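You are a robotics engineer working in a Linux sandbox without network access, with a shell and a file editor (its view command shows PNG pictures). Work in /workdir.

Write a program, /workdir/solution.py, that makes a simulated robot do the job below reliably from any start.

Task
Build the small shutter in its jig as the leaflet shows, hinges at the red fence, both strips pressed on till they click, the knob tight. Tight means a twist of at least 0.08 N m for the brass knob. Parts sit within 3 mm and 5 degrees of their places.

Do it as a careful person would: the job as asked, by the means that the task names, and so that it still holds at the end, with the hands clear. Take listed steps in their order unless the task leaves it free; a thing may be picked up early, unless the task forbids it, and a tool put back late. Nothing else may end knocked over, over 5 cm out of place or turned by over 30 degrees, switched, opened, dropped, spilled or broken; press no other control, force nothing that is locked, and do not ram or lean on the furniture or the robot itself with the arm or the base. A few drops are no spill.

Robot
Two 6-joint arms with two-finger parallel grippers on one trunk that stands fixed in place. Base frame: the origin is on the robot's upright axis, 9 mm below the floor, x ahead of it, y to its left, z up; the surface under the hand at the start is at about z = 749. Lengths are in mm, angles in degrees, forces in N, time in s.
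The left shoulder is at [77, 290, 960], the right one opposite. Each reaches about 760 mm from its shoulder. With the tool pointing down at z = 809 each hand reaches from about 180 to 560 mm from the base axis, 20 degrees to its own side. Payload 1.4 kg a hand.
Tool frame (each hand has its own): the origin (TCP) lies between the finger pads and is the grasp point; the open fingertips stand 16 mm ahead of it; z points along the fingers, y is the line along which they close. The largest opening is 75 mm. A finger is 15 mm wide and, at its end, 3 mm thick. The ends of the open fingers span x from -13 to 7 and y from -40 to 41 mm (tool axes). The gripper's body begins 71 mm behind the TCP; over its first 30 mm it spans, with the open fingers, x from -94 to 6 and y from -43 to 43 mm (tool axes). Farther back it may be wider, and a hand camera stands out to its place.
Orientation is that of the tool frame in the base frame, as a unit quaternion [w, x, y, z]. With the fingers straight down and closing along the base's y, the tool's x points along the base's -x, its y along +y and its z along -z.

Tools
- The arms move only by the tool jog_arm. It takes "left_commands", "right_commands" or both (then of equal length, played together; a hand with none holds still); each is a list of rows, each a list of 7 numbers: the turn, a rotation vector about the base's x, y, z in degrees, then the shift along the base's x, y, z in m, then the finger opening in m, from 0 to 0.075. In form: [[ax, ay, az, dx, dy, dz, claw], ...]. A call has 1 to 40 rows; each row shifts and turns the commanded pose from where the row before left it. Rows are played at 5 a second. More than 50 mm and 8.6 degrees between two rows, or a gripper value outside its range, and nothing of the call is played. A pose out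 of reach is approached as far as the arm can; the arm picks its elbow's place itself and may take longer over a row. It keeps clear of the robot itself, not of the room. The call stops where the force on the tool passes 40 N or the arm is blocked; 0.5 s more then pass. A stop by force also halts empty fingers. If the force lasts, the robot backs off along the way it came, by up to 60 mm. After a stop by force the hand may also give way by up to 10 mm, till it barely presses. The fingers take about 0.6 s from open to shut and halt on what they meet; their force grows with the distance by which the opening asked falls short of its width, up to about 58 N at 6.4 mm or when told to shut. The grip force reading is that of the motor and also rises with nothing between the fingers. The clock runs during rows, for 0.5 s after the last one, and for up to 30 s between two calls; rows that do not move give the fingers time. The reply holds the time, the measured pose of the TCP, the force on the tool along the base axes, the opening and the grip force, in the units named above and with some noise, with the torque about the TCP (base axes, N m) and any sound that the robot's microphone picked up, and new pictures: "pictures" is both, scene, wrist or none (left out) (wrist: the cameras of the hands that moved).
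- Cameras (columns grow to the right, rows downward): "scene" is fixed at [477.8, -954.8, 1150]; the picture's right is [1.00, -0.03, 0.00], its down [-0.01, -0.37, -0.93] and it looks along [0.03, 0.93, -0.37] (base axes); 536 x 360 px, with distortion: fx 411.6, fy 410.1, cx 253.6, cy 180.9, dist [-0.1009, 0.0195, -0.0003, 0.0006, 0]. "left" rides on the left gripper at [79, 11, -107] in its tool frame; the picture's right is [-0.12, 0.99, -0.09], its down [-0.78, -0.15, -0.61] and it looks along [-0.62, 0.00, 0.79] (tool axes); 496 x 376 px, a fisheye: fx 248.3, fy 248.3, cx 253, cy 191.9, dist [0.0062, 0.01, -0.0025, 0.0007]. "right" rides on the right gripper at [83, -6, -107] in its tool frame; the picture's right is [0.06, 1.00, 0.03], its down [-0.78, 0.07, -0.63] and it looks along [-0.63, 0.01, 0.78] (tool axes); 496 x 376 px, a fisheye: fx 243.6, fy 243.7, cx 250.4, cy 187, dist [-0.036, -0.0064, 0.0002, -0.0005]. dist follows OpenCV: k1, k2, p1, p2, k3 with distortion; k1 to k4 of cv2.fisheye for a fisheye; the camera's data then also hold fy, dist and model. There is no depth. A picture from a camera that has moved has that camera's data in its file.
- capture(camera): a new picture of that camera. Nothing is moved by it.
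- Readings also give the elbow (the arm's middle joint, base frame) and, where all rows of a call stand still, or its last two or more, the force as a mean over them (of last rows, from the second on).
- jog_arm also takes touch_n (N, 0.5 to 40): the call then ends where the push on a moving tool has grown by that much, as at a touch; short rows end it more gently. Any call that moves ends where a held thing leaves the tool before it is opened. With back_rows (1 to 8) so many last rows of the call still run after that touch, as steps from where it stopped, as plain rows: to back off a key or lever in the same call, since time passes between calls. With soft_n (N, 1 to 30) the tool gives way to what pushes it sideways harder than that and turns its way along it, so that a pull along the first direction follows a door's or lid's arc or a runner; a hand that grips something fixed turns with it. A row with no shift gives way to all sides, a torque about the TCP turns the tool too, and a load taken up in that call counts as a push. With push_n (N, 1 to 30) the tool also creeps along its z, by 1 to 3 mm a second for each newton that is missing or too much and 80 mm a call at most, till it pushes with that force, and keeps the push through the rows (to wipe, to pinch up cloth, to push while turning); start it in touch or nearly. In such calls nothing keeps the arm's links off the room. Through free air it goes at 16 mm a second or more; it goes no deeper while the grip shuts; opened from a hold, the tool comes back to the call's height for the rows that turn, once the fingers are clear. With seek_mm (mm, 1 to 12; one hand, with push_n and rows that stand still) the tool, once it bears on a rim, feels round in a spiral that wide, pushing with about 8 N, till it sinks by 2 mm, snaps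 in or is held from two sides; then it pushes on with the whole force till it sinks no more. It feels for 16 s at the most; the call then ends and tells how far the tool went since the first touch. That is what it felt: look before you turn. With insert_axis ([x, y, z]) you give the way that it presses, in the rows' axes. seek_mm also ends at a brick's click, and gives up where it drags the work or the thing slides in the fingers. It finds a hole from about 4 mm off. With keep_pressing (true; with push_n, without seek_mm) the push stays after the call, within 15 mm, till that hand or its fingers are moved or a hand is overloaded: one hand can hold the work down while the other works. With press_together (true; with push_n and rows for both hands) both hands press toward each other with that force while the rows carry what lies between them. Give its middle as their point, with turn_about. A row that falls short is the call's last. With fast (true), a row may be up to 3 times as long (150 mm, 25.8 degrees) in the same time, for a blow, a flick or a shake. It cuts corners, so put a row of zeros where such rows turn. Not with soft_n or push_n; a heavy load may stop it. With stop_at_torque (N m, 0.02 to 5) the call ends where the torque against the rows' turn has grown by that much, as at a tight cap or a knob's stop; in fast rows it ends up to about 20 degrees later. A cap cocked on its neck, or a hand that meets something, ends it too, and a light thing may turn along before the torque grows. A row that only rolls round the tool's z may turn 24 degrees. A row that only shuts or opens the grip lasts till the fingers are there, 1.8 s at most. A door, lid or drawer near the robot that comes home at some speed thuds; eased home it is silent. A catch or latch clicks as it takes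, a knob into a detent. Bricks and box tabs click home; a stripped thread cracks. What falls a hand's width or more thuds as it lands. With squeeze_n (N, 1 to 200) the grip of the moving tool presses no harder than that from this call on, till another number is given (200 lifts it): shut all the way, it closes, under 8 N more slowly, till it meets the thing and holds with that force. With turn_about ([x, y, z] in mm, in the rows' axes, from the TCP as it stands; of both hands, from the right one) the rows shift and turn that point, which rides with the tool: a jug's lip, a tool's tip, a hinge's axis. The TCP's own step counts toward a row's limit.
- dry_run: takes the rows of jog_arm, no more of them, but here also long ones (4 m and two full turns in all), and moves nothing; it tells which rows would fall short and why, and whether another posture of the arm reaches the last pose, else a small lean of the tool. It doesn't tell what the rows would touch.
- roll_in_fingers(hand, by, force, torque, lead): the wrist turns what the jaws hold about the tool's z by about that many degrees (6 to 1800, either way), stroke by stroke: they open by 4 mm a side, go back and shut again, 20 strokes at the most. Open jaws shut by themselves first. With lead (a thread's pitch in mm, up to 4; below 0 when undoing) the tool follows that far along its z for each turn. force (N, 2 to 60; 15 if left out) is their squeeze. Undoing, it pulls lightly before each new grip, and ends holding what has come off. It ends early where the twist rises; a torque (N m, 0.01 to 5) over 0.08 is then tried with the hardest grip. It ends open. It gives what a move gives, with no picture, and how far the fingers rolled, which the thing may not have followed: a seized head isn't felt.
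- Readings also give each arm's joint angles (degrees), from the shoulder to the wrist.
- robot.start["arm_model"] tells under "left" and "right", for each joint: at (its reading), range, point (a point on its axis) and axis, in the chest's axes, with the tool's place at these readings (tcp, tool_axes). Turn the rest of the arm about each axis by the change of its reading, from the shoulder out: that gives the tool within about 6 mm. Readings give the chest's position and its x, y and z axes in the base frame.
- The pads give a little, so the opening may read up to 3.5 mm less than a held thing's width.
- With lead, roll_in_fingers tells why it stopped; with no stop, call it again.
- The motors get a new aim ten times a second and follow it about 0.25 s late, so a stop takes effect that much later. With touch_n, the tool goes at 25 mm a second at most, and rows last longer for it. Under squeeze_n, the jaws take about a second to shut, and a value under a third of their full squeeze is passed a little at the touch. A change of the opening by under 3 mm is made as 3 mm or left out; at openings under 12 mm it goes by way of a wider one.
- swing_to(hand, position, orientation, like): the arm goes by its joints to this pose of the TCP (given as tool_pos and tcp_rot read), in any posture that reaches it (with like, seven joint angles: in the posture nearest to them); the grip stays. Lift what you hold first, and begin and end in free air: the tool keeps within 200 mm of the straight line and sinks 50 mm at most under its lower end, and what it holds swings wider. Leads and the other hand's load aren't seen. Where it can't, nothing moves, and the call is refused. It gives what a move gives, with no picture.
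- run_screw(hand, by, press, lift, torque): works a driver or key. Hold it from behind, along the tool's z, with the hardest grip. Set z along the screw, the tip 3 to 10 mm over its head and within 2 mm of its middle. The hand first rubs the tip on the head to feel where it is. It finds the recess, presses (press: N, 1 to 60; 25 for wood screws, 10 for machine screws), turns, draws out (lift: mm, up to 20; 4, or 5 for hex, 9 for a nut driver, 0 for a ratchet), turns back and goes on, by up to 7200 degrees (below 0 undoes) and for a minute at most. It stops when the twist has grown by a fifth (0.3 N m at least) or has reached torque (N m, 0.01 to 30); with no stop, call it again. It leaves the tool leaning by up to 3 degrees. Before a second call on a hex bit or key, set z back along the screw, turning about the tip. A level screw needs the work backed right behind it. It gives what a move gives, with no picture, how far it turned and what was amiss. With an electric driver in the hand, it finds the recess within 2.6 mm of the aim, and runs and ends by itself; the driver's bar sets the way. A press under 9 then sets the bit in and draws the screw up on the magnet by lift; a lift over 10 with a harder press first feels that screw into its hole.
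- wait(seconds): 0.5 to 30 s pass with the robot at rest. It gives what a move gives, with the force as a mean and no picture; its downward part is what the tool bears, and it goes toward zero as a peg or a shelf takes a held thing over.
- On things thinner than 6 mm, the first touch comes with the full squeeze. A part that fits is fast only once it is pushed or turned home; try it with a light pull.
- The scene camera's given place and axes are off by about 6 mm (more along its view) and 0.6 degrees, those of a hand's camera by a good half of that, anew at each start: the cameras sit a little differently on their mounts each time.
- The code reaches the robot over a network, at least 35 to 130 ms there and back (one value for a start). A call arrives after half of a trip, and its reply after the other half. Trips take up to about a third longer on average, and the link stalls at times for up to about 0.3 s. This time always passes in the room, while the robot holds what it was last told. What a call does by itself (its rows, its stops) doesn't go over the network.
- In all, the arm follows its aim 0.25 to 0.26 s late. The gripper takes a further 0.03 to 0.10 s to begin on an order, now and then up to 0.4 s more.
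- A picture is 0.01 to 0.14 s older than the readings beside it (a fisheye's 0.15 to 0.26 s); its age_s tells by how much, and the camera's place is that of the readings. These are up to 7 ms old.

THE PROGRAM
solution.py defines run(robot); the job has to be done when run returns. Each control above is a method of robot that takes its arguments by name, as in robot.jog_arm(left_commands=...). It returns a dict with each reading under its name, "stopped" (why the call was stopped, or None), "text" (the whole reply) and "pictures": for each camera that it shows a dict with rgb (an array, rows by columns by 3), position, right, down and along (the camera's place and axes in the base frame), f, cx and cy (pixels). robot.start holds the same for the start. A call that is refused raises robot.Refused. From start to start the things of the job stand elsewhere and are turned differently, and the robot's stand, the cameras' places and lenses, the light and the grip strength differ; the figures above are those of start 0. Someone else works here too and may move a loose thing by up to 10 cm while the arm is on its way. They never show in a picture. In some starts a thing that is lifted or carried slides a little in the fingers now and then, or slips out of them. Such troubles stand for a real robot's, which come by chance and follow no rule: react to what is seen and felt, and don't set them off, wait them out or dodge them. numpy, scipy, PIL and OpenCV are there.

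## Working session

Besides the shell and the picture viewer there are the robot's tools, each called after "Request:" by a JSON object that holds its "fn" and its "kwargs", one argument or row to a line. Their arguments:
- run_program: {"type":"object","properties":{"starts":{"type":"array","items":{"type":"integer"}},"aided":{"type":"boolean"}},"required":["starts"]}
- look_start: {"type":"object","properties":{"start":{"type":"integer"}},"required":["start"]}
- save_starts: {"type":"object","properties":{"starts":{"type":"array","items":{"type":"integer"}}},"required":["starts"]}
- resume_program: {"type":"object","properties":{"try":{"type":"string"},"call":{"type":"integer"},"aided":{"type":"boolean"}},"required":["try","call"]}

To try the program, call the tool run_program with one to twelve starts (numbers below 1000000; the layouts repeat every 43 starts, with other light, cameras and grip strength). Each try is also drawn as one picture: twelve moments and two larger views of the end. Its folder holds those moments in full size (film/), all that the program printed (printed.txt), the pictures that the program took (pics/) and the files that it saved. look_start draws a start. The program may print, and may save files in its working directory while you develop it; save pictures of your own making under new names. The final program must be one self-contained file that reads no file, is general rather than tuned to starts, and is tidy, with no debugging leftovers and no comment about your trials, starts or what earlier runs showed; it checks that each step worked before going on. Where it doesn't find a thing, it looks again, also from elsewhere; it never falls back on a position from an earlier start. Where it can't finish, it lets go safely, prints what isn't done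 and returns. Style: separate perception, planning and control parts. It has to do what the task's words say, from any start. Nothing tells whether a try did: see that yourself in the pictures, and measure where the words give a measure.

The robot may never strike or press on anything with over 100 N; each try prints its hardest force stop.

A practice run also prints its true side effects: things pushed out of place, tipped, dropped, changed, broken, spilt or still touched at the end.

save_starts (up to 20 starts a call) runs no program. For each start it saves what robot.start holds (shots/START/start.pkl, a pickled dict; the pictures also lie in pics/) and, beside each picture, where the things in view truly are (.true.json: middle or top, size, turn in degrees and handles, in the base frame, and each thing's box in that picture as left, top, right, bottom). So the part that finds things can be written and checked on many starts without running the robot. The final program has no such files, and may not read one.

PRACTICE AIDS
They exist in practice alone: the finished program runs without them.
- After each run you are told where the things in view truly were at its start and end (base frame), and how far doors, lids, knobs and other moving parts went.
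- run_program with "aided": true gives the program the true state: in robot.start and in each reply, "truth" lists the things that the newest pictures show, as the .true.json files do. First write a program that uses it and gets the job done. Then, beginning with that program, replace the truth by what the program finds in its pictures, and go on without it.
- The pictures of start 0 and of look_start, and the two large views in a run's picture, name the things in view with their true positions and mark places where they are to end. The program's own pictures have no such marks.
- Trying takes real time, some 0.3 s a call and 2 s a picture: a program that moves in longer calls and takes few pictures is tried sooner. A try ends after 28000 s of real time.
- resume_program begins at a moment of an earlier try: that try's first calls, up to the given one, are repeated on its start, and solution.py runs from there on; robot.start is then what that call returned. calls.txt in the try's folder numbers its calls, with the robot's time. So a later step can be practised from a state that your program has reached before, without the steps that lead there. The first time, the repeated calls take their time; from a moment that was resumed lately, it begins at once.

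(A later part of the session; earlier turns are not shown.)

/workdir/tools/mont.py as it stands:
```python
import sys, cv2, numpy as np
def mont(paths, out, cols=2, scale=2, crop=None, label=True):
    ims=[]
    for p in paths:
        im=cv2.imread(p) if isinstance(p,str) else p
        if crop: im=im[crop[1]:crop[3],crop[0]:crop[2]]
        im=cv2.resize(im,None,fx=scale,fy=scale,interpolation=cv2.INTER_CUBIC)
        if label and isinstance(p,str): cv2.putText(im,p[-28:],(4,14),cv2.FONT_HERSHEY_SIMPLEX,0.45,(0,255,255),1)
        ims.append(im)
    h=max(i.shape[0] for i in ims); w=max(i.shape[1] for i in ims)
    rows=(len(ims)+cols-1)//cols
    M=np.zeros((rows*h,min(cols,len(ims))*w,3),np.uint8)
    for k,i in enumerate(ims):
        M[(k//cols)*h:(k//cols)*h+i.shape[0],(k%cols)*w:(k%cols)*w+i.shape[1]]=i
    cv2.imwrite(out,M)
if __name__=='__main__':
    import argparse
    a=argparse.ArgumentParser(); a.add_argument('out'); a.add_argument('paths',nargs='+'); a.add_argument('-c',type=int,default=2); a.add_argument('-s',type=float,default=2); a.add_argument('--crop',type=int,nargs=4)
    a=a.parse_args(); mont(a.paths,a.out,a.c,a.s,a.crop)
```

View /workdir/view/a.png

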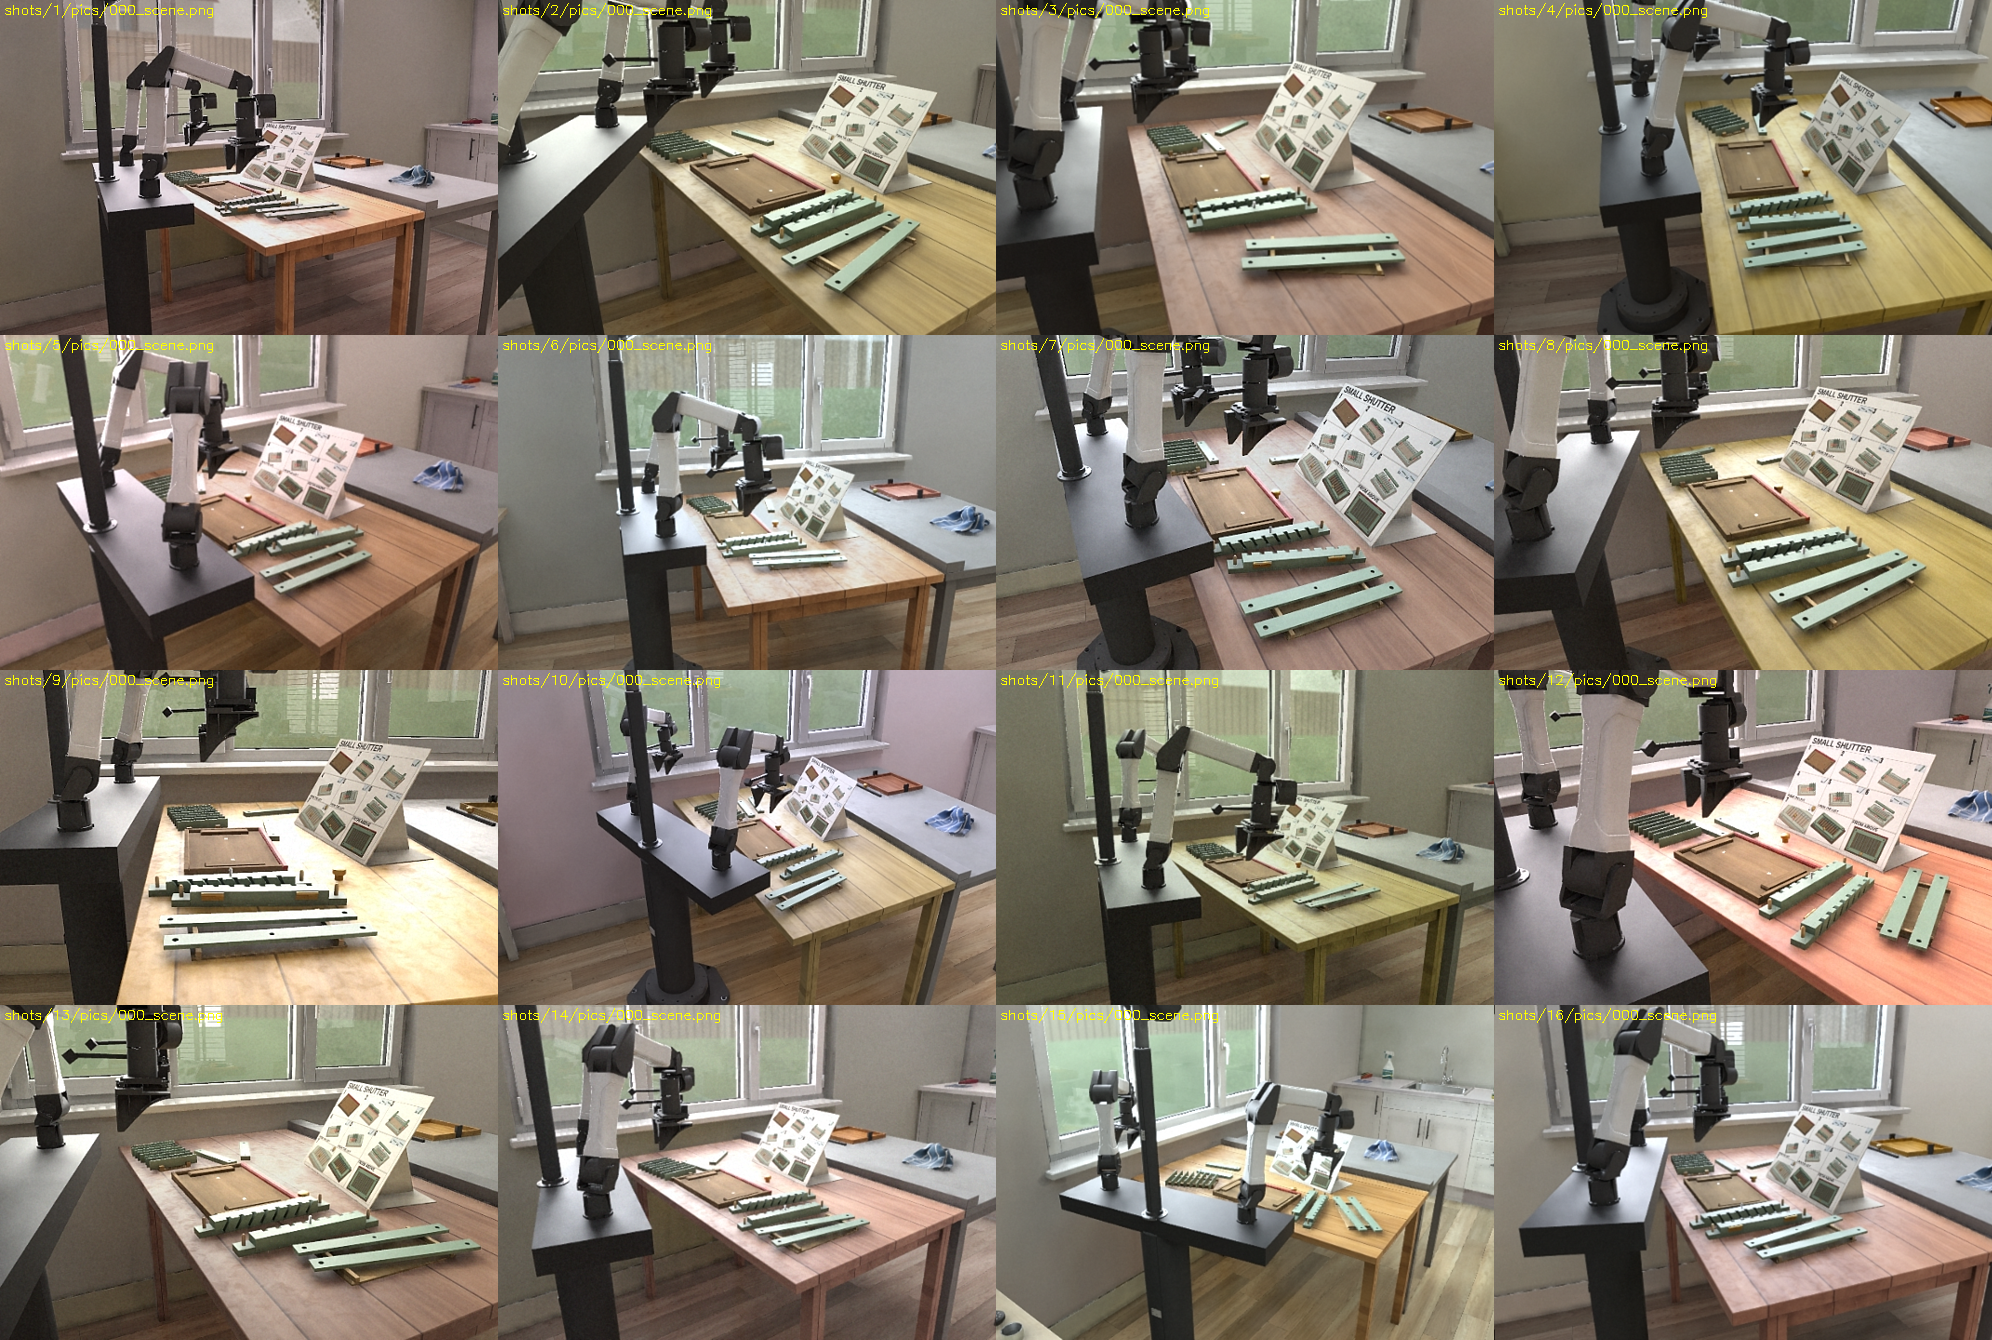

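View /workdir/view/b.png

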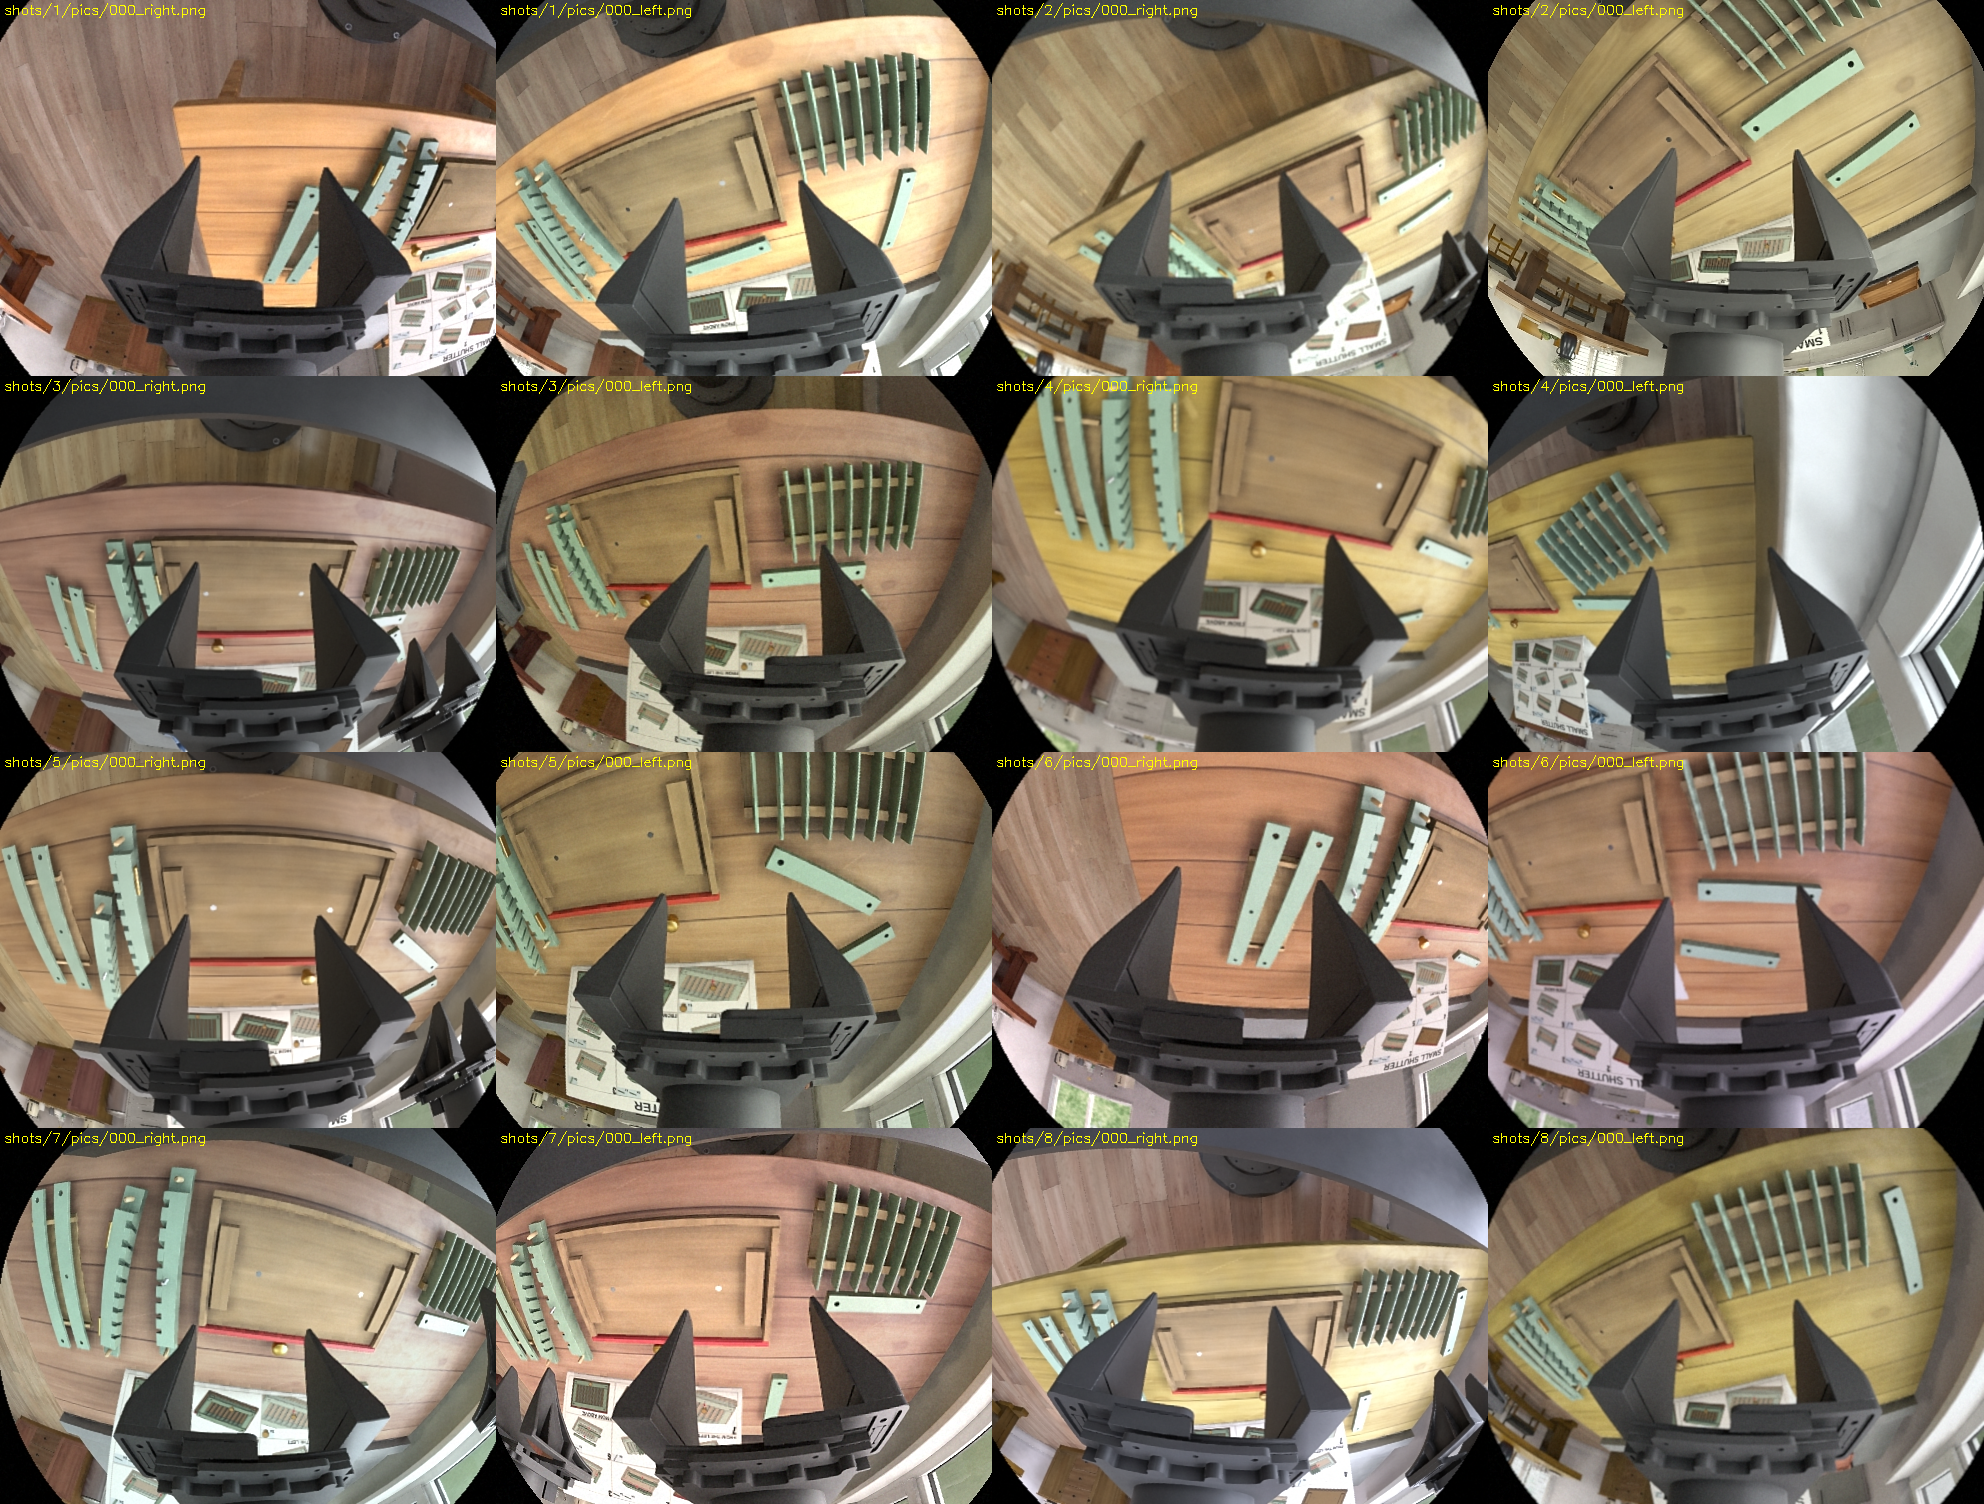

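Request:
{"fn": "save_starts", "kwargs": {
  "starts": [20,21,22,23,24,25,26,27,28,29,30,31,32,33,34,35,36,37,38,39]
}}

```text
shots/20: start.pkl, pics/000_scene.true.json, pics/000_right.true.json, pics/000_left.true.json
shots/21: start.pkl, pics/000_scene.true.json, pics/000_right.true.json, pics/000_left.true.json
shots/22: start.pkl, pics/000_scene.true.json, pics/000_right.true.json, pics/000_left.true.json
shots/23: start.pkl, pics/000_scene.true.json, pics/000_right.true.json, pics/000_left.true.json
shots/24: start.pkl, pics/000_scene.true.json, pics/000_right.true.json, pics/000_left.true.json
shots/25: start.pkl, pics/000_scene.true.json, pics/000_right.true.json, pics/000_left.true.json
shots/26: start.pkl, pics/000_scene.true.json, pics/000_right.true.json, pics/000_left.true.json
shots/27: start.pkl, pics/000_scene.true.json, pics/000_right.true.json, pics/000_left.true.json
shots/28: start.pkl, pics/000_scene.true.json, pics/000_right.true.json, pics/000_left.true.json
shots/29: start.pkl, pics/000_scene.true.json, pics/000_right.true.json, pics/000_left.true.json
shots/30: start.pkl, pics/000_scene.true.json, pics/000_right.true.json, pics/000_left.true.json
shots/31: start.pkl, pics/000_scene.true.json, pics/000_right.true.json, pics/000_left.true.json
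shots/32: start.pkl, pics/000_scene.true.json, pics/000_right.true.json, pics/000_left.true.json
shots/33: start.pkl, pics/000_scene.true.json, pics/000_right.true.json, pics/000_left.true.json
shots/34: start.pkl, pics/000_scene.true.json, pics/000_right.true.json, pics/000_left.true.json
shots/35: start.pkl, pics/000_scene.true.json, pics/000_right.true.json, pics/000_left.true.json
shots/36: start.pkl, pics/000_scene.true.json, pics/000_right.true.json, pics/000_left.true.json
shots/37: start.pkl, pics/000_scene.true.json, pics/000_right.true.json, pics/000_left.true.json
shots/38: start.pkl, pics/000_scene.true.json, pics/000_right.true.json, pics/000_left.true.json
shots/39: start.pkl, pics/000_scene.true.json, pics/000_right.true.json, pics/000_left.true.json
```

Request:
{"fn": "save_starts", "kwargs": {
  "starts": [40,41,42,43,44,45,86,87]
}}

```text
shots/40: start.pkl, pics/000_scene.true.json, pics/000_right.true.json, pics/000_left.true.json
shots/41: start.pkl, pics/000_scene.true.json, pics/000_right.true.json, pics/000_left.true.json
shots/42: start.pkl, pics/000_scene.true.json, pics/000_right.true.json, pics/000_left.true.json
shots/43: start.pkl, pics/000_scene.true.json, pics/000_right.true.json, pics/000_left.true.json
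shots/44: start.pkl, pics/000_scene.true.json, pics/000_right.true.json, pics/000_left.true.json
shots/45: start.pkl, pics/000_scene.true.json, pics/000_right.true.json, pics/000_left.true.json
shots/86: start.pkl, pics/000_scene.true.json, pics/000_right.true.json, pics/000_left.true.json
shots/87: start.pkl, pics/000_scene.true.json, pics/000_right.true.json, pics/000_left.true.json
```

```bash
cd /workdir && python3 -c "import matplotlib; print(matplotlib.__version__)"; pip list 2>/dev/null | head -50; which gcc g++ cc; cat > tools/truth.py <<'EOF'
import json,pickle
def truth(s):
    T={}
    for c in ['scene','left','right']:
        for t in json.load(open(f'/workdir/shots/{s}/pics/000_{c}.true.json'))['things']:
            T[(t['name'],tuple(t['centre']))]=t
    return list(T.values())
def start(s): return pickle.load(open(f'/workdir/shots/{s}/start.pkl','rb'))
EOF
python3 - <<'EOF'
import sys; sys.path.insert(0,'/workdir/tools')
from truth import *
import numpy as np, cv2, collections
tiles=[]
names=collections.Counter()
col={'hinged stile':(0,0,255),'studded stile':(255,0,0),'cross rail':(0,160,0),'louver slat':(0,100,100),'two-hole strip':(200,0,200),'three-hole strip':(200,200,0),'brass knob':(0,200,255)}
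for s in list(range(46))+[86,87]:
    im=np.full((200,330,3),255,np.uint8)
    P=lambda x,y:(int((-y+825)/5),int((950-x)/5))
    T=truth(s); d=start(s)
    for t in T:
        names[t['name']]+=1
        a=np.radians(t['yaw']); R=np.array([[np.cos(a),-np.sin(a)],[np.sin(a),np.cos(a)]])
        c=np.array([[1,1],[1,-1],[-1,-1],[-1,1]])*np.array(t['size'][:2])/2@R.T+t['centre'][:2]
        cv2.polylines(im,[np.array([P(*p) for p in c])],True,col.get(t['name'],(100,100,100)),1)
        if 'stile' in t['name']: cv2.circle(im,P(*c[0]),3,col[t['name']],-1)
    for y in (300,-300): cv2.circle(im,P(60,y),4,(0,0,0),-1); cv2.circle(im,P(60,y),int(500/5),(200,200,200),1)
    for h in ('left','right'): cv2.drawMarker(im,P(*d[h+'_tool_pos'][:2]),(0,0,0),markerSize=8)
    cv2.putText(im,str(s),(3,15),0,0.5,(0,0,0)); cv2.rectangle(im,(0,0),(329,199),(0,0,0))
    tiles.append(im)
    st=[t for t in T if t['name']=='hinged stile'][0]
    print(s,st['size'],st['foot_top_z'][0],len([t for t in T if t['name']=='louver slat']),end=' | ')
print(names)
from mont import mont
mont(tiles,'/workdir/view/a.png',6,1)
EOF
```

```text
0 [301.0, 36.0, 35.0] 749.0 8 | 1 [319.0, 38.0, 37.0] 736.0 8 | 2 [318.0, 38.0, 37.0] 731.0 8 | 3 [312.0, 38.0, 36.0] 730.0 8 | 4 [300.0, 36.0, 35.0] 741.0 8 | 5 [320.0, 38.0, 37.0] 736.0 8 | 6 [311.0, 37.0, 36.0] 749.0 8 | 7 [314.0, 38.0, 36.0] 739.0 8 | 8 [313.0, 38.0, 36.0] 735.0 8 | 9 [312.0, 38.0, 36.0] 740.0 8 | 10 [315.0, 38.0, 36.0] 748.0 8 | 11 [307.0, 37.0, 35.0] 743.0 8 | 12 [315.0, 38.0, 36.0] 748.0 8 | 13 [312.0, 38.0, 36.0] 748.0 8 | 14 [303.0, 36.0, 35.0] 743.0 8 | 15 [308.0, 37.0, 35.0] 737.0 8 | 16 [299.0, 36.0, 34.0] 738.0 8 | 17 [302.0, 36.0, 35.0] 739.0 8 | 18 [311.0, 37.0, 36.0] 749.0 8 | 19 [313.0, 38.0, 36.0] 737.0 8 | 20 [310.0, 37.0, 36.0] 730.0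 8 | 21 [306.0, 37.0, 35.0] 743.0 8 | 22 [301.0, 36.0, 35.0] 734.0 8 | 23 [304.0, 37.0, 35.0] 740.0 8 | 24 [310.0, 37.0, 36.0] 739.0 8 | 25 [313.0, 38.0, 36.0] 735.0 8 | 26 [312.0, 38.0, 36.0] 730.0 8 | 27 [314.0, 38.0, 36.0] 738.0 8 | 28 [304.0, 37.0, 35.0] 734.0 8 | 29 [310.0, 37.0, 36.0] 749.0 8 | 30 [316.0, 38.0, 36.0] 748.0 8 | 31 [301.0, 36.0, 35.0] 745.0 8 | 32 [300.0, 36.0, 34.0] 733.0 8 | 33 [319.0, 38.0, 37.0] 733.0 8 | 34 [310.0, 37.0, 36.0] 743.0 8 | 35 [303.0, 36.0, 35.0] 745.0 8 | 36 [309.0, 37.0, 36.0] 748.0 8 | 37 [305.0, 37.0, 35.0] 743.0 8 | 38 [305.0, 37.0, 35.0] 737.0 8 | 39 [316.0, 38.0, 36.0] 737.0 8 | 40 [311.0, 37.0, 36.0] 745.0 8 | 41 [308.0, 37.0, 35.0] 748.0 8 | 42 [306.0, 37.0, 35.0] 743.0 8 | 43 [301.0, 36.0, 35.0] 749.0 8 | 44 [319.0, 38.0, 37.0] 736.0 8 | 45 [318.0, 38.0, 37.0] 731.0 8 | 86 [301.0, 36.0, 35.0] 749.0 8 | 87 [319.0, 38.0, 37.0] 736.0 8 | Counter({'louver slat': 384, 'cross rail': 96, 'hinged stile': 48, 'studded stile': 48, 'two-hole strip': 48, 'three-hole strip': 48, 'brass knob': 48, 'slat rack': 45, 'strip rest': 3})Traceback (most recent call last):
  File "<string>", line 1, in <module>
    import matplotlib; print(matplotlib.__version__)
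    ^^^^^^^^^^^^^^^^^
ModuleNotFoundError: No module named 'matplotlib'
which: no gcc in (/usr/local/sbin:/usr/local/bin:/usr/sbin:/usr/bin:/sbin:/bin)
which: no g++ in (/usr/local/sbin:/usr/local/bin:/usr/sbin:/usr/bin:/sbin:/bin)
which: no cc in (/usr/local/sbin:/usr/local/bin:/usr/sbin:/usr/bin:/sbin:/bin)
```

View /workdir/view/a.png

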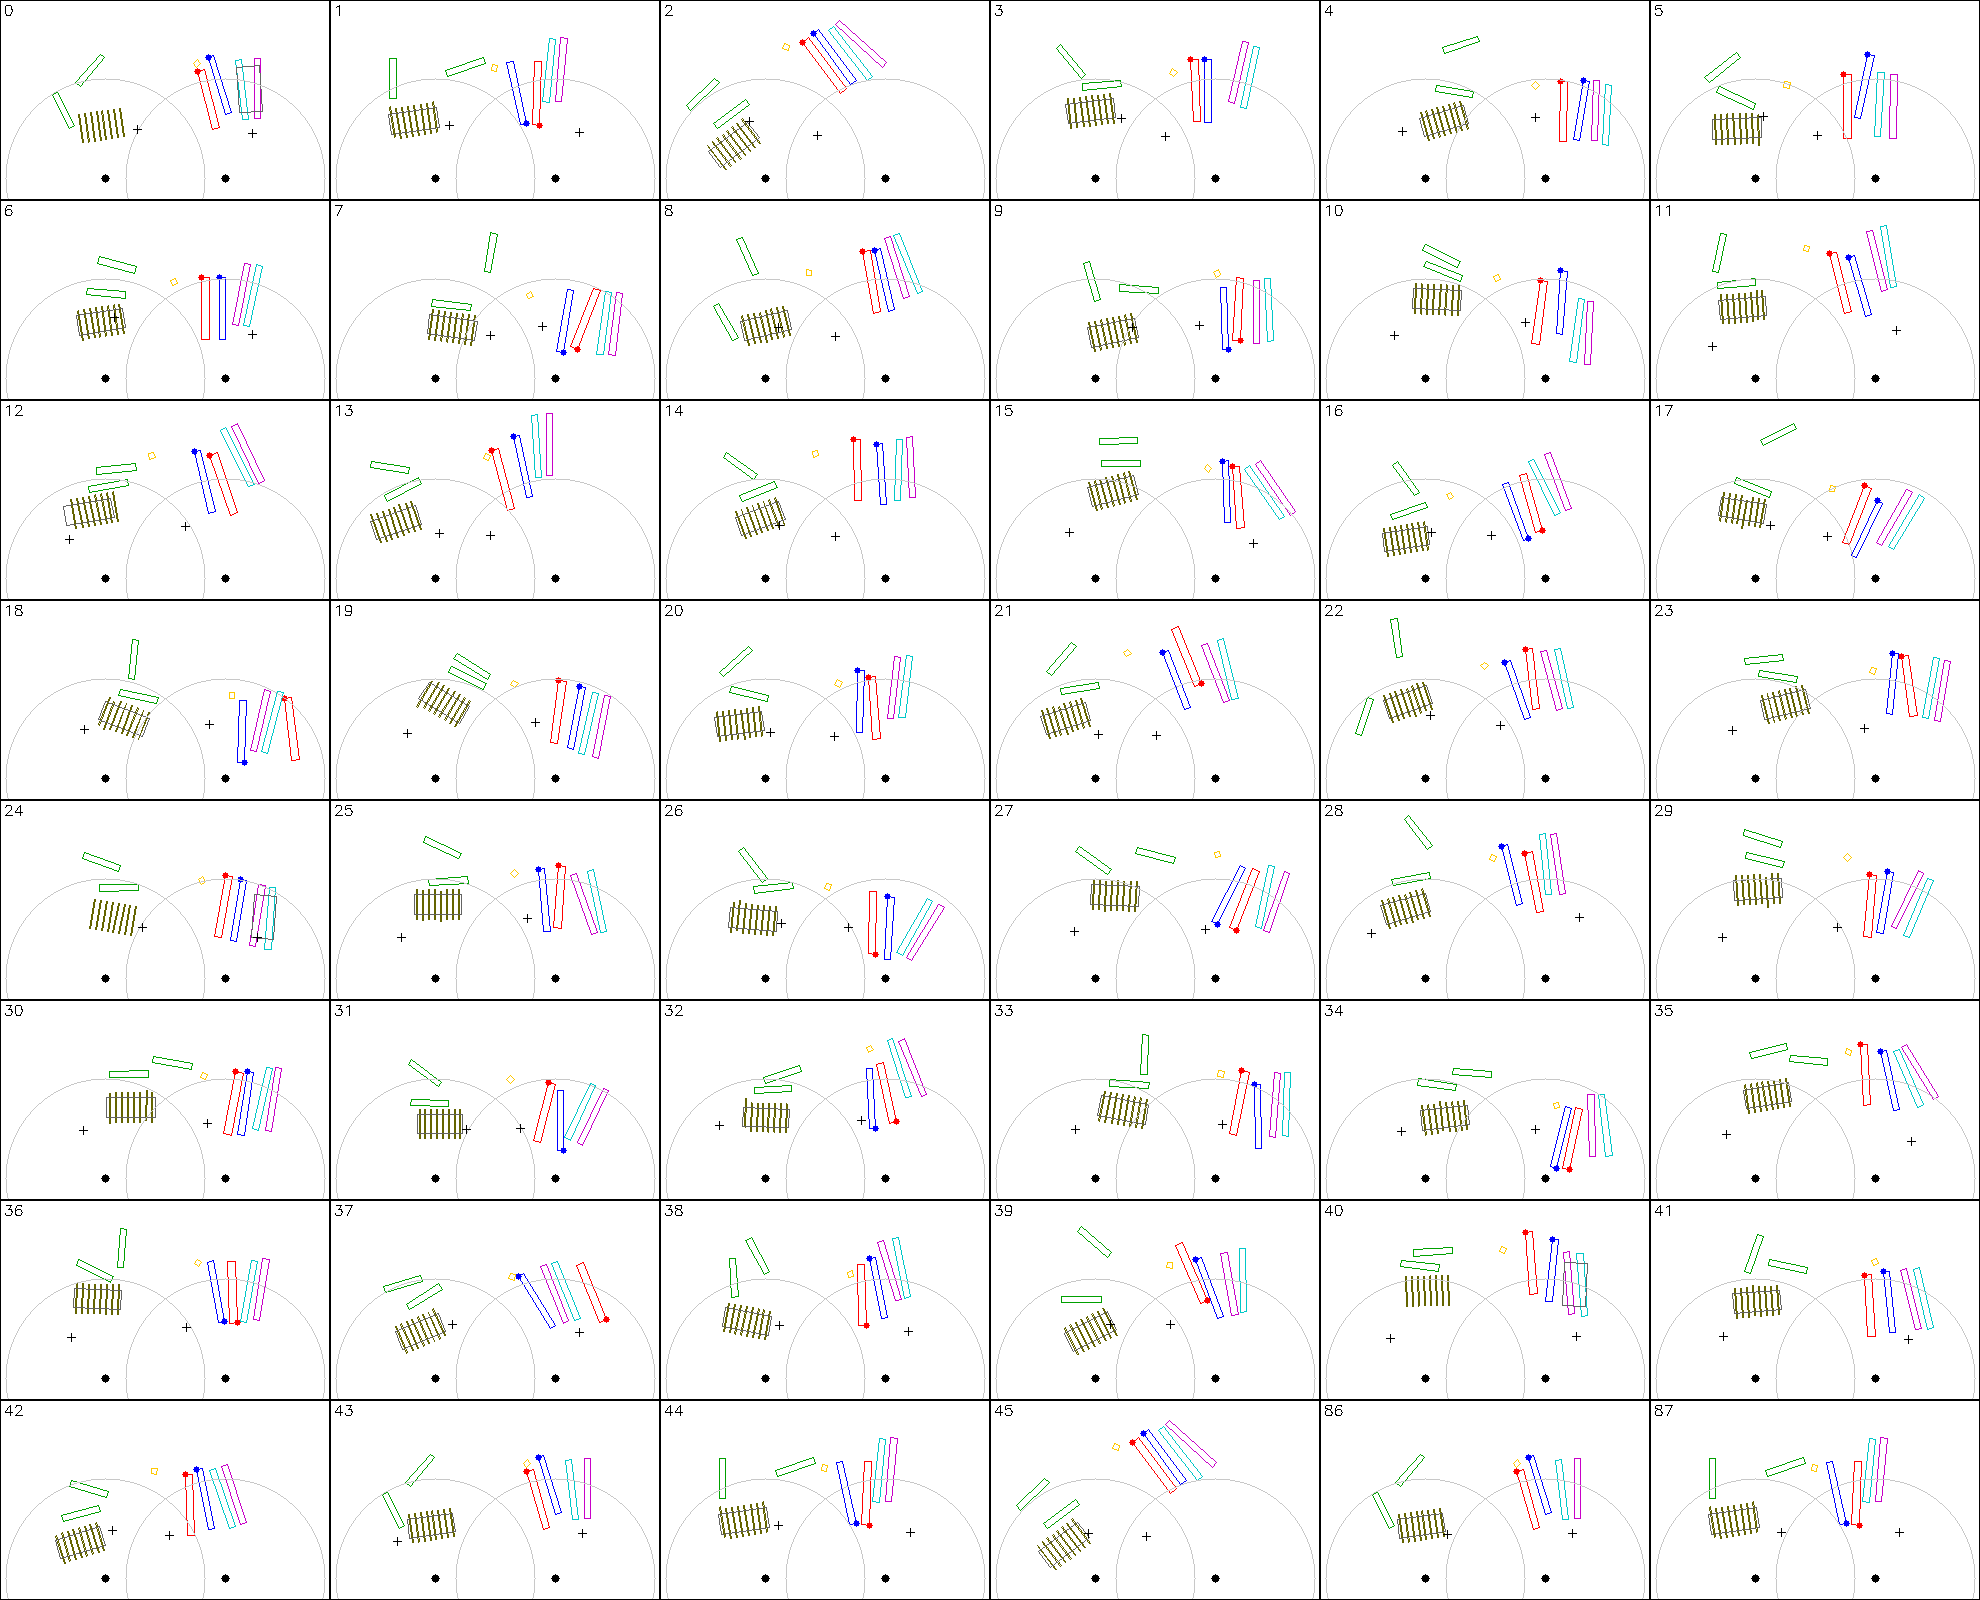

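```bash
cd /workdir && cat > tools/cam.py <<'EOF'
import numpy as np, cv2, json
class Cam:
    def __init__(s,d):
        s.d=d; s.p=np.array(d['position'],float); s.R=np.array([d['right'],d['down'],d['along']],float).T
        s.K=np.array([[d['f'],0,d['cx']],[0,d.get('fy',d['f']),d['cy']],[0,0,1.]]); s.D=np.array(d['dist'],float); s.fish=d['model']=='fisheye'
    def rays(s,uv):
        uv=np.array(uv,float).reshape(-1,1,2)
        n=(cv2.fisheye.undistortPoints(uv,s.K,s.D) if s.fish else cv2.undistortPoints(uv,s.K,s.D)).reshape(-1,2)
        r=np.c_[n,np.ones(len(n))]; r/=np.linalg.norm(r,axis=1)[:,None]
        return r@s.R.T
    def plane(s,uv,z):
        r=s.rays(uv); return s.p+r*((z-s.p[2])/r[:,2])[:,None]
    def proj(s,P):
        Q=(np.array(P,float).reshape(-1,3)-s.p)@s.R
        if s.fish:
            r=np.hypot(Q[:,0],Q[:,1])+1e-9; t=np.arctan2(r,Q[:,2]); k=s.D
            td=t*(1+k[0]*t**2+k[1]*t**4+k[2]*t**6+k[3]*t**8)
            return np.c_[s.K[0,0]*td*Q[:,0]/r+s.K[0,2],s.K[1,1]*td*Q[:,1]/r+s.K[1,2]]
        return cv2.projectPoints(Q,np.zeros(3),np.zeros(3),s.K,s.D)[0].reshape(-1,2)
def load(p): return Cam(json.load(open(p)))
EOF
python3 - <<'EOF'
import sys; sys.path.insert(0,'/workdir/tools')
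from cam import *
c=load('/workdir/shots/0/pics/000_scene.json')
print(c.plane([(300,157),(367,213),(436,204)],749))
for uv,y in (((346,72),280),((439,94),-130)):
    r=c.rays([uv])[0]; print(c.p+r*(y-c.p[1])/r[1])
print(c.plane(np.array([(553,490),(772,484),(835,625),(545,645)])/3,765))
EOF
```

```text
[[ 662.4775433   266.8347587   749.        ]
 [ 757.71326828 -139.45217051  749.        ]
 [ 937.88326381  -98.53565491  749.        ]]
[ 792.08556598  280.         1010.42833864]
[ 887.02552534 -130.         1014.49225863]
[[ 314.03277951  170.50435418  765.        ]
 [ 525.07279511  181.2561763   765.        ]
 [ 558.00042799 -141.3573531   765.        ]
 [ 350.46882866 -168.31304462  765.        ]]
```

```bash
cd /workdir && cat > tools/explib.py <<'EOF'
import numpy as np, pickle, time
from scipy.spatial.transform import Rotation as Rot
DOWN=np.diag([-1.,1,-1])
def Rz(a): return Rot.from_euler('z',a,degrees=True).as_matrix()
def Ry(a): return Rot.from_euler('y',a,degrees=True).as_matrix()
def Rx(a): return Rot.from_euler('x',a,degrees=True).as_matrix()
def qm(q): return Rot.from_quat([q[1],q[2],q[3],q[0]]).as_matrix()
class A:
    def __init__(s,robot,h,log):
        s.robot=robot; s.h=h; s.r=robot.start; s.gap=75; s.log=log
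        s.cp,s.cR=s.pose()
    def pose(s): return np.array(s.r[s.h+'_tool_pos'],float),qm(s.r[s.h+'_tcp_rot'])
    def go(s,p=None,R=None,gap=None,step=30,hold=0,pic='none',**kw):
        p=s.cp if p is None else np.array(p,float); R=s.cR if R is None else R
        if gap is not None: s.gap=gap
        d=p-s.cp; w=Rot.from_matrix(R@s.cR.T).as_rotvec(degrees=True)
        n=int(max(1,np.ceil(np.linalg.norm(d)/step),np.ceil(np.linalg.norm(w)/7)))
        rows=[[*(w/n),*(d/n/1000),s.gap/1000]]*n+[[0,0,0,0,0,0,s.gap/1000]]*hold
        s.r=s.robot.jog_arm(**{s.h+'_commands':[[float(x) for x in r] for r in rows]},pictures=pic,**kw)
        s.cp,s.cR=p,R
        mp,mR=s.pose()
        print(s.h,'t',s.r['time_s'],'cmd',p.round(1),'err',(mp-p).round(1),Rot.from_matrix(mR@R.T).as_rotvec(degrees=True).round(1),'F',s.r[s.h+'_contact_force'],'gap',s.r[s.h+'_finger_gap'],'q',s.r[s.h+'_joint angles'],s.r['stopped'])
        s.log.append(('go',s.h,p,R,s.r))
        return s.r
    def shot(s,tag=''):
        r=s.robot.capture(camera=s.h); s.log.append(('shot',s.h,tag,s.r,r)); return r
EOF
cat tools/explib.py > solution.py; cat >> solution.py <<'EOF'
def run(robot):
    log=[]
    L=A(robot,'left',log); R=A(robot,'right',log)
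    print([m for m in dir(robot) if not m.startswith('_')])
    n=np.array([-0.88,-0.21,0.42]); u=np.array([-0.23,0.973,0]); v=np.cross(u,n); v*=np.sign(v[2])
    c=np.array([773,79,880.])
    Rt=Rz(13)@Ry(-40)@DOWN
    for dv in (90,0,-70):
        for du in (130,0,-130):
            cam=c+205*n+du*u+dv*v
            L.go(cam-Rt@np.array([79,11,-107]),Rt,hold=2)
            r=L.shot()
    print(L.r['text']); print(r['text']); print(r.keys()); print(r.get('truth'))
    L.go([400,100,950],DOWN,hold=2); L.shot()
    L.go(hold=3);L.go(hold=3)
    L.go([480,0,880],DOWN,hold=2); L.shot()
    L.go([480,120,820],DOWN,hold=2); L.shot()
    L.go([400,120,820],DOWN,hold=2); L.shot()
    L.go([560,120,820],DOWN,hold=2); L.shot()
    L.go([380,300,830],DOWN,hold=2); L.shot()
    L.go([380,350,950],DOWN,hold=2); L.shot()
    for p in ([420,-250,830],[520,-250,830],[620,-250,830],[520,-170,830],[520,-330,830],[520,-420,830],[480,-100,830]):
        R.go(p,DOWN,hold=2); r=R.shot()
    print(r.get('truth'))
    R.go([380,-350,950],DOWN,hold=2)
    print(robot.dry_run(right_commands=[[0,0,0,0.5,0,0,0.075]]))
    pickle.dump(log,open('log.pkl','wb'))
EOF
```

```text
(no output)
```

Request:
{"fn": "run_program", "kwargs": {
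  "starts": [0],
  "aided": true
}}

```text
start 0: the program ran to its end; ended at 58 s after 50 calls; force stops 0; side effects: none; picture: runs/004_start0/film.png
truly, at the start (base frame, mm): hinged stile middle [452.0, -217.0, 766.0], turned 15.0 degrees; studded stile middle [525.0, -274.0, 771.0], turned 17.0 degrees; cross rail middle [399.0, 507.0, 756.0], turned 117.0 degrees; cross rail middle [598.0, 373.0, 756.0], turned 50.0 degrees; louver slat middle [307.0, 419.0, 768.0], turned -82.0 degrees; louver slat middle [311.0, 390.0, 768.0], turned -82.0 degrees; louver slat middle [315.0, 361.0, 768.0], turned -82.0 degrees; louver slat middle [320.0, 332.0, 768.0], turned -82.0 degrees; louver slat middle [324.0, 303.0, 768.0], turned -82.0 degrees; louver slat middle [328.0, 274.0, 768.0], turned -82.0 degrees; louver slat middle [333.0, 246.0, 768.0], turned -82.0 degrees; louver slat middle [337.0, 217.0, 768.0], turned -82.0 degrees; two-hole strip middle [508.0, -460.0, 765.0], turned -180.0 degrees; three-hole strip middle [502.0, -386.0, 765.0], turned 7.0 degrees; brass knob middle [632.0, -160.0, 761.0], turned 42.0 degrees; strip rest middle [504.0, -422.0, 755.0], turned -86.0 degrees
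truly, at the end (base frame, mm): hinged stile middle [452.0, -217.0, 766.0], turned 15.0 degrees; studded stile middle [525.0, -274.0, 771.0], turned 17.0 degrees; cross rail middle [399.0, 507.0, 756.0], turned 117.0 degrees; cross rail middle [598.0, 373.0, 756.0], turned 50.0 degrees; louver slat middle [307.0, 419.0, 768.0], turned -82.0 degrees; louver slat middle [311.0, 390.0, 768.0], turned -82.0 degrees; louver slat middle [315.0, 361.0, 768.0], turned -82.0 degrees; louver slat middle [320.0, 332.0, 768.0], turned -82.0 degrees; louver slat middle [324.0, 303.0, 768.0], turned -82.0 degrees; louver slat middle [328.0, 274.0, 768.0], turned -82.0 degrees; louver slat middle [333.0, 246.0, 768.0], turned -82.0 degrees; louver slat middle [337.0, 217.0, 768.0], turned -82.0 degrees; two-hole strip middle [508.0, -460.0, 765.0], turned -180.0 degrees; three-hole strip middle [502.0, -386.0, 765.0], turned 7.0 degrees; brass knob middle [632.0, -160.0, 761.0], turned 42.0 degrees; strip rest middle [504.0, -422.0, 755.0], turned -86.0 degrees
the last pose from here)', 'right hand would fall short': 'row 1 (row 1: joint 4 at its end (1 is at the shoulder); short by 320.0 mm and 0.0 degrees; no clear posture reaches the last pose from here)', 'truth': [{'name': 'hinged stile', 'centre': [452.0, -217.0, 766.0], 'size': [301.0, 36.0, 35.0], 'yaw': 15.0, 'tilt': 0, 'foot_top_z': [749.0, 783.0]}, {'name': 'studded stile', 'centre': [525.0, -274.0, 771.0], 'size': [301.0, 30.0, 44.0], 'yaw': 17.0, 'tilt': 0, 'foot_top_z': [749.0, 793.0]}, {'name': 'cross rail', 'centre': [399.0, 507.0, 756.0], 'size': [31.0, 188.0, 15.0], 'yaw': 117.0, 'tilt': 0, 'foot_top_z': [749.0, 763.0]}, {'name': 'cross rail', 'centre': [598.0, 373.0, 756.0], 'size': [31.0, 188.0, 15.0], 'yaw': 50.0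, 'tilt': 0, 'foot_top_z': [749.0, 763.0]}, {'name': 'louver slat', 'centre': [307.0, 419.0, 768.0], 'size': [5.0, 143.0, 27.0], 'yaw': -82.0, 'tilt': 0, 'foot_top_z': [754.0, 782.0]}, {'name': 'louver slat', 'centre': [311.0, 390.0, 768.0], 'size': [5.0, 143.0, 27.0], 'yaw': -82.0, 'tilt': 0, 'foot_top_z': [754.0, 782.0]}, {'name': 'louver slat', 'centre': [315.0, 361.0, 768.0], 'size': [5.0, 143.0, 27.0], 'yaw': -82.0, 'tilt': 0, 'foot_top_z': [754.0, 782.0]}, {'name': 'louver slat', 'centre': [320.0, 332.0, 768.0], 'size': [5.0, 143.0, 27.0], 'yaw': -82.0, 'tilt': 0, 'foot_top_z': [754.0, 782.0]}, {'name': 'louver slat', 'centre': [324.0, 303.0, 768.0], 'size': [5.0, 143.0, 27.0], 'yaw': -82.0, 'tilt': 0, 'foot_top_z': [754.0, 782.0]}, {'name': 'louver slat', 'centre': [328.0, 274.0, 768.0], 'size': [5.0, 143.0, 27.0], 'yaw': -82.0, 'tilt': 0, 'foot_top_z': [754.0, 782.0]}, {'name': 'louver slat', 'centre': [333.0, 246.0, 768.0], 'size': [5.0, 143.0, 27.0], 'yaw': -82.0, 'tilt': 0, 'foot_top_z': [754.0, 782.0]}, {'name': 'louver slat', 'centre': [337.0, 217.0, 768.0], 'size': [5.0, 143.0, 27.0], 'yaw': -82.0, 'tilt': 0, 'foot_top_z': [754.0, 782.0]}, {'name': 'two-hole strip', 'centre': [508.0, -460.0, 765.0], 'size': [301.0, 30.0, 7.0], 'yaw': -180.0, 'tilt': 0, 'foot_top_z': [762.0, 768.0]}, {'name': 'three-hole strip', 'centre': [502.0, -386.0, 765.0], 'size': [301.0, 30.0, 7.0], 'yaw': 7.0, 'tilt': 0, 'foot_top_z': [762.0, 768.0]}, {'name': 'brass knob', 'centre': [632.0, -160.0, 761.0], 'size': [26.0, 26.0, 25.0], 'yaw': 42.0, 'tilt': 0, 'foot_top_z': [749.0, 774.0]}, {'name': 'strip rest', 'centre': [504.0, -422.0, 755.0], 'size': [115.0, 228.0, 13.0], 'yaw': -86.0, 'tilt': 0, 'foot_top_z': [749.0, 762.0]}], 'pictures': {}}
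```

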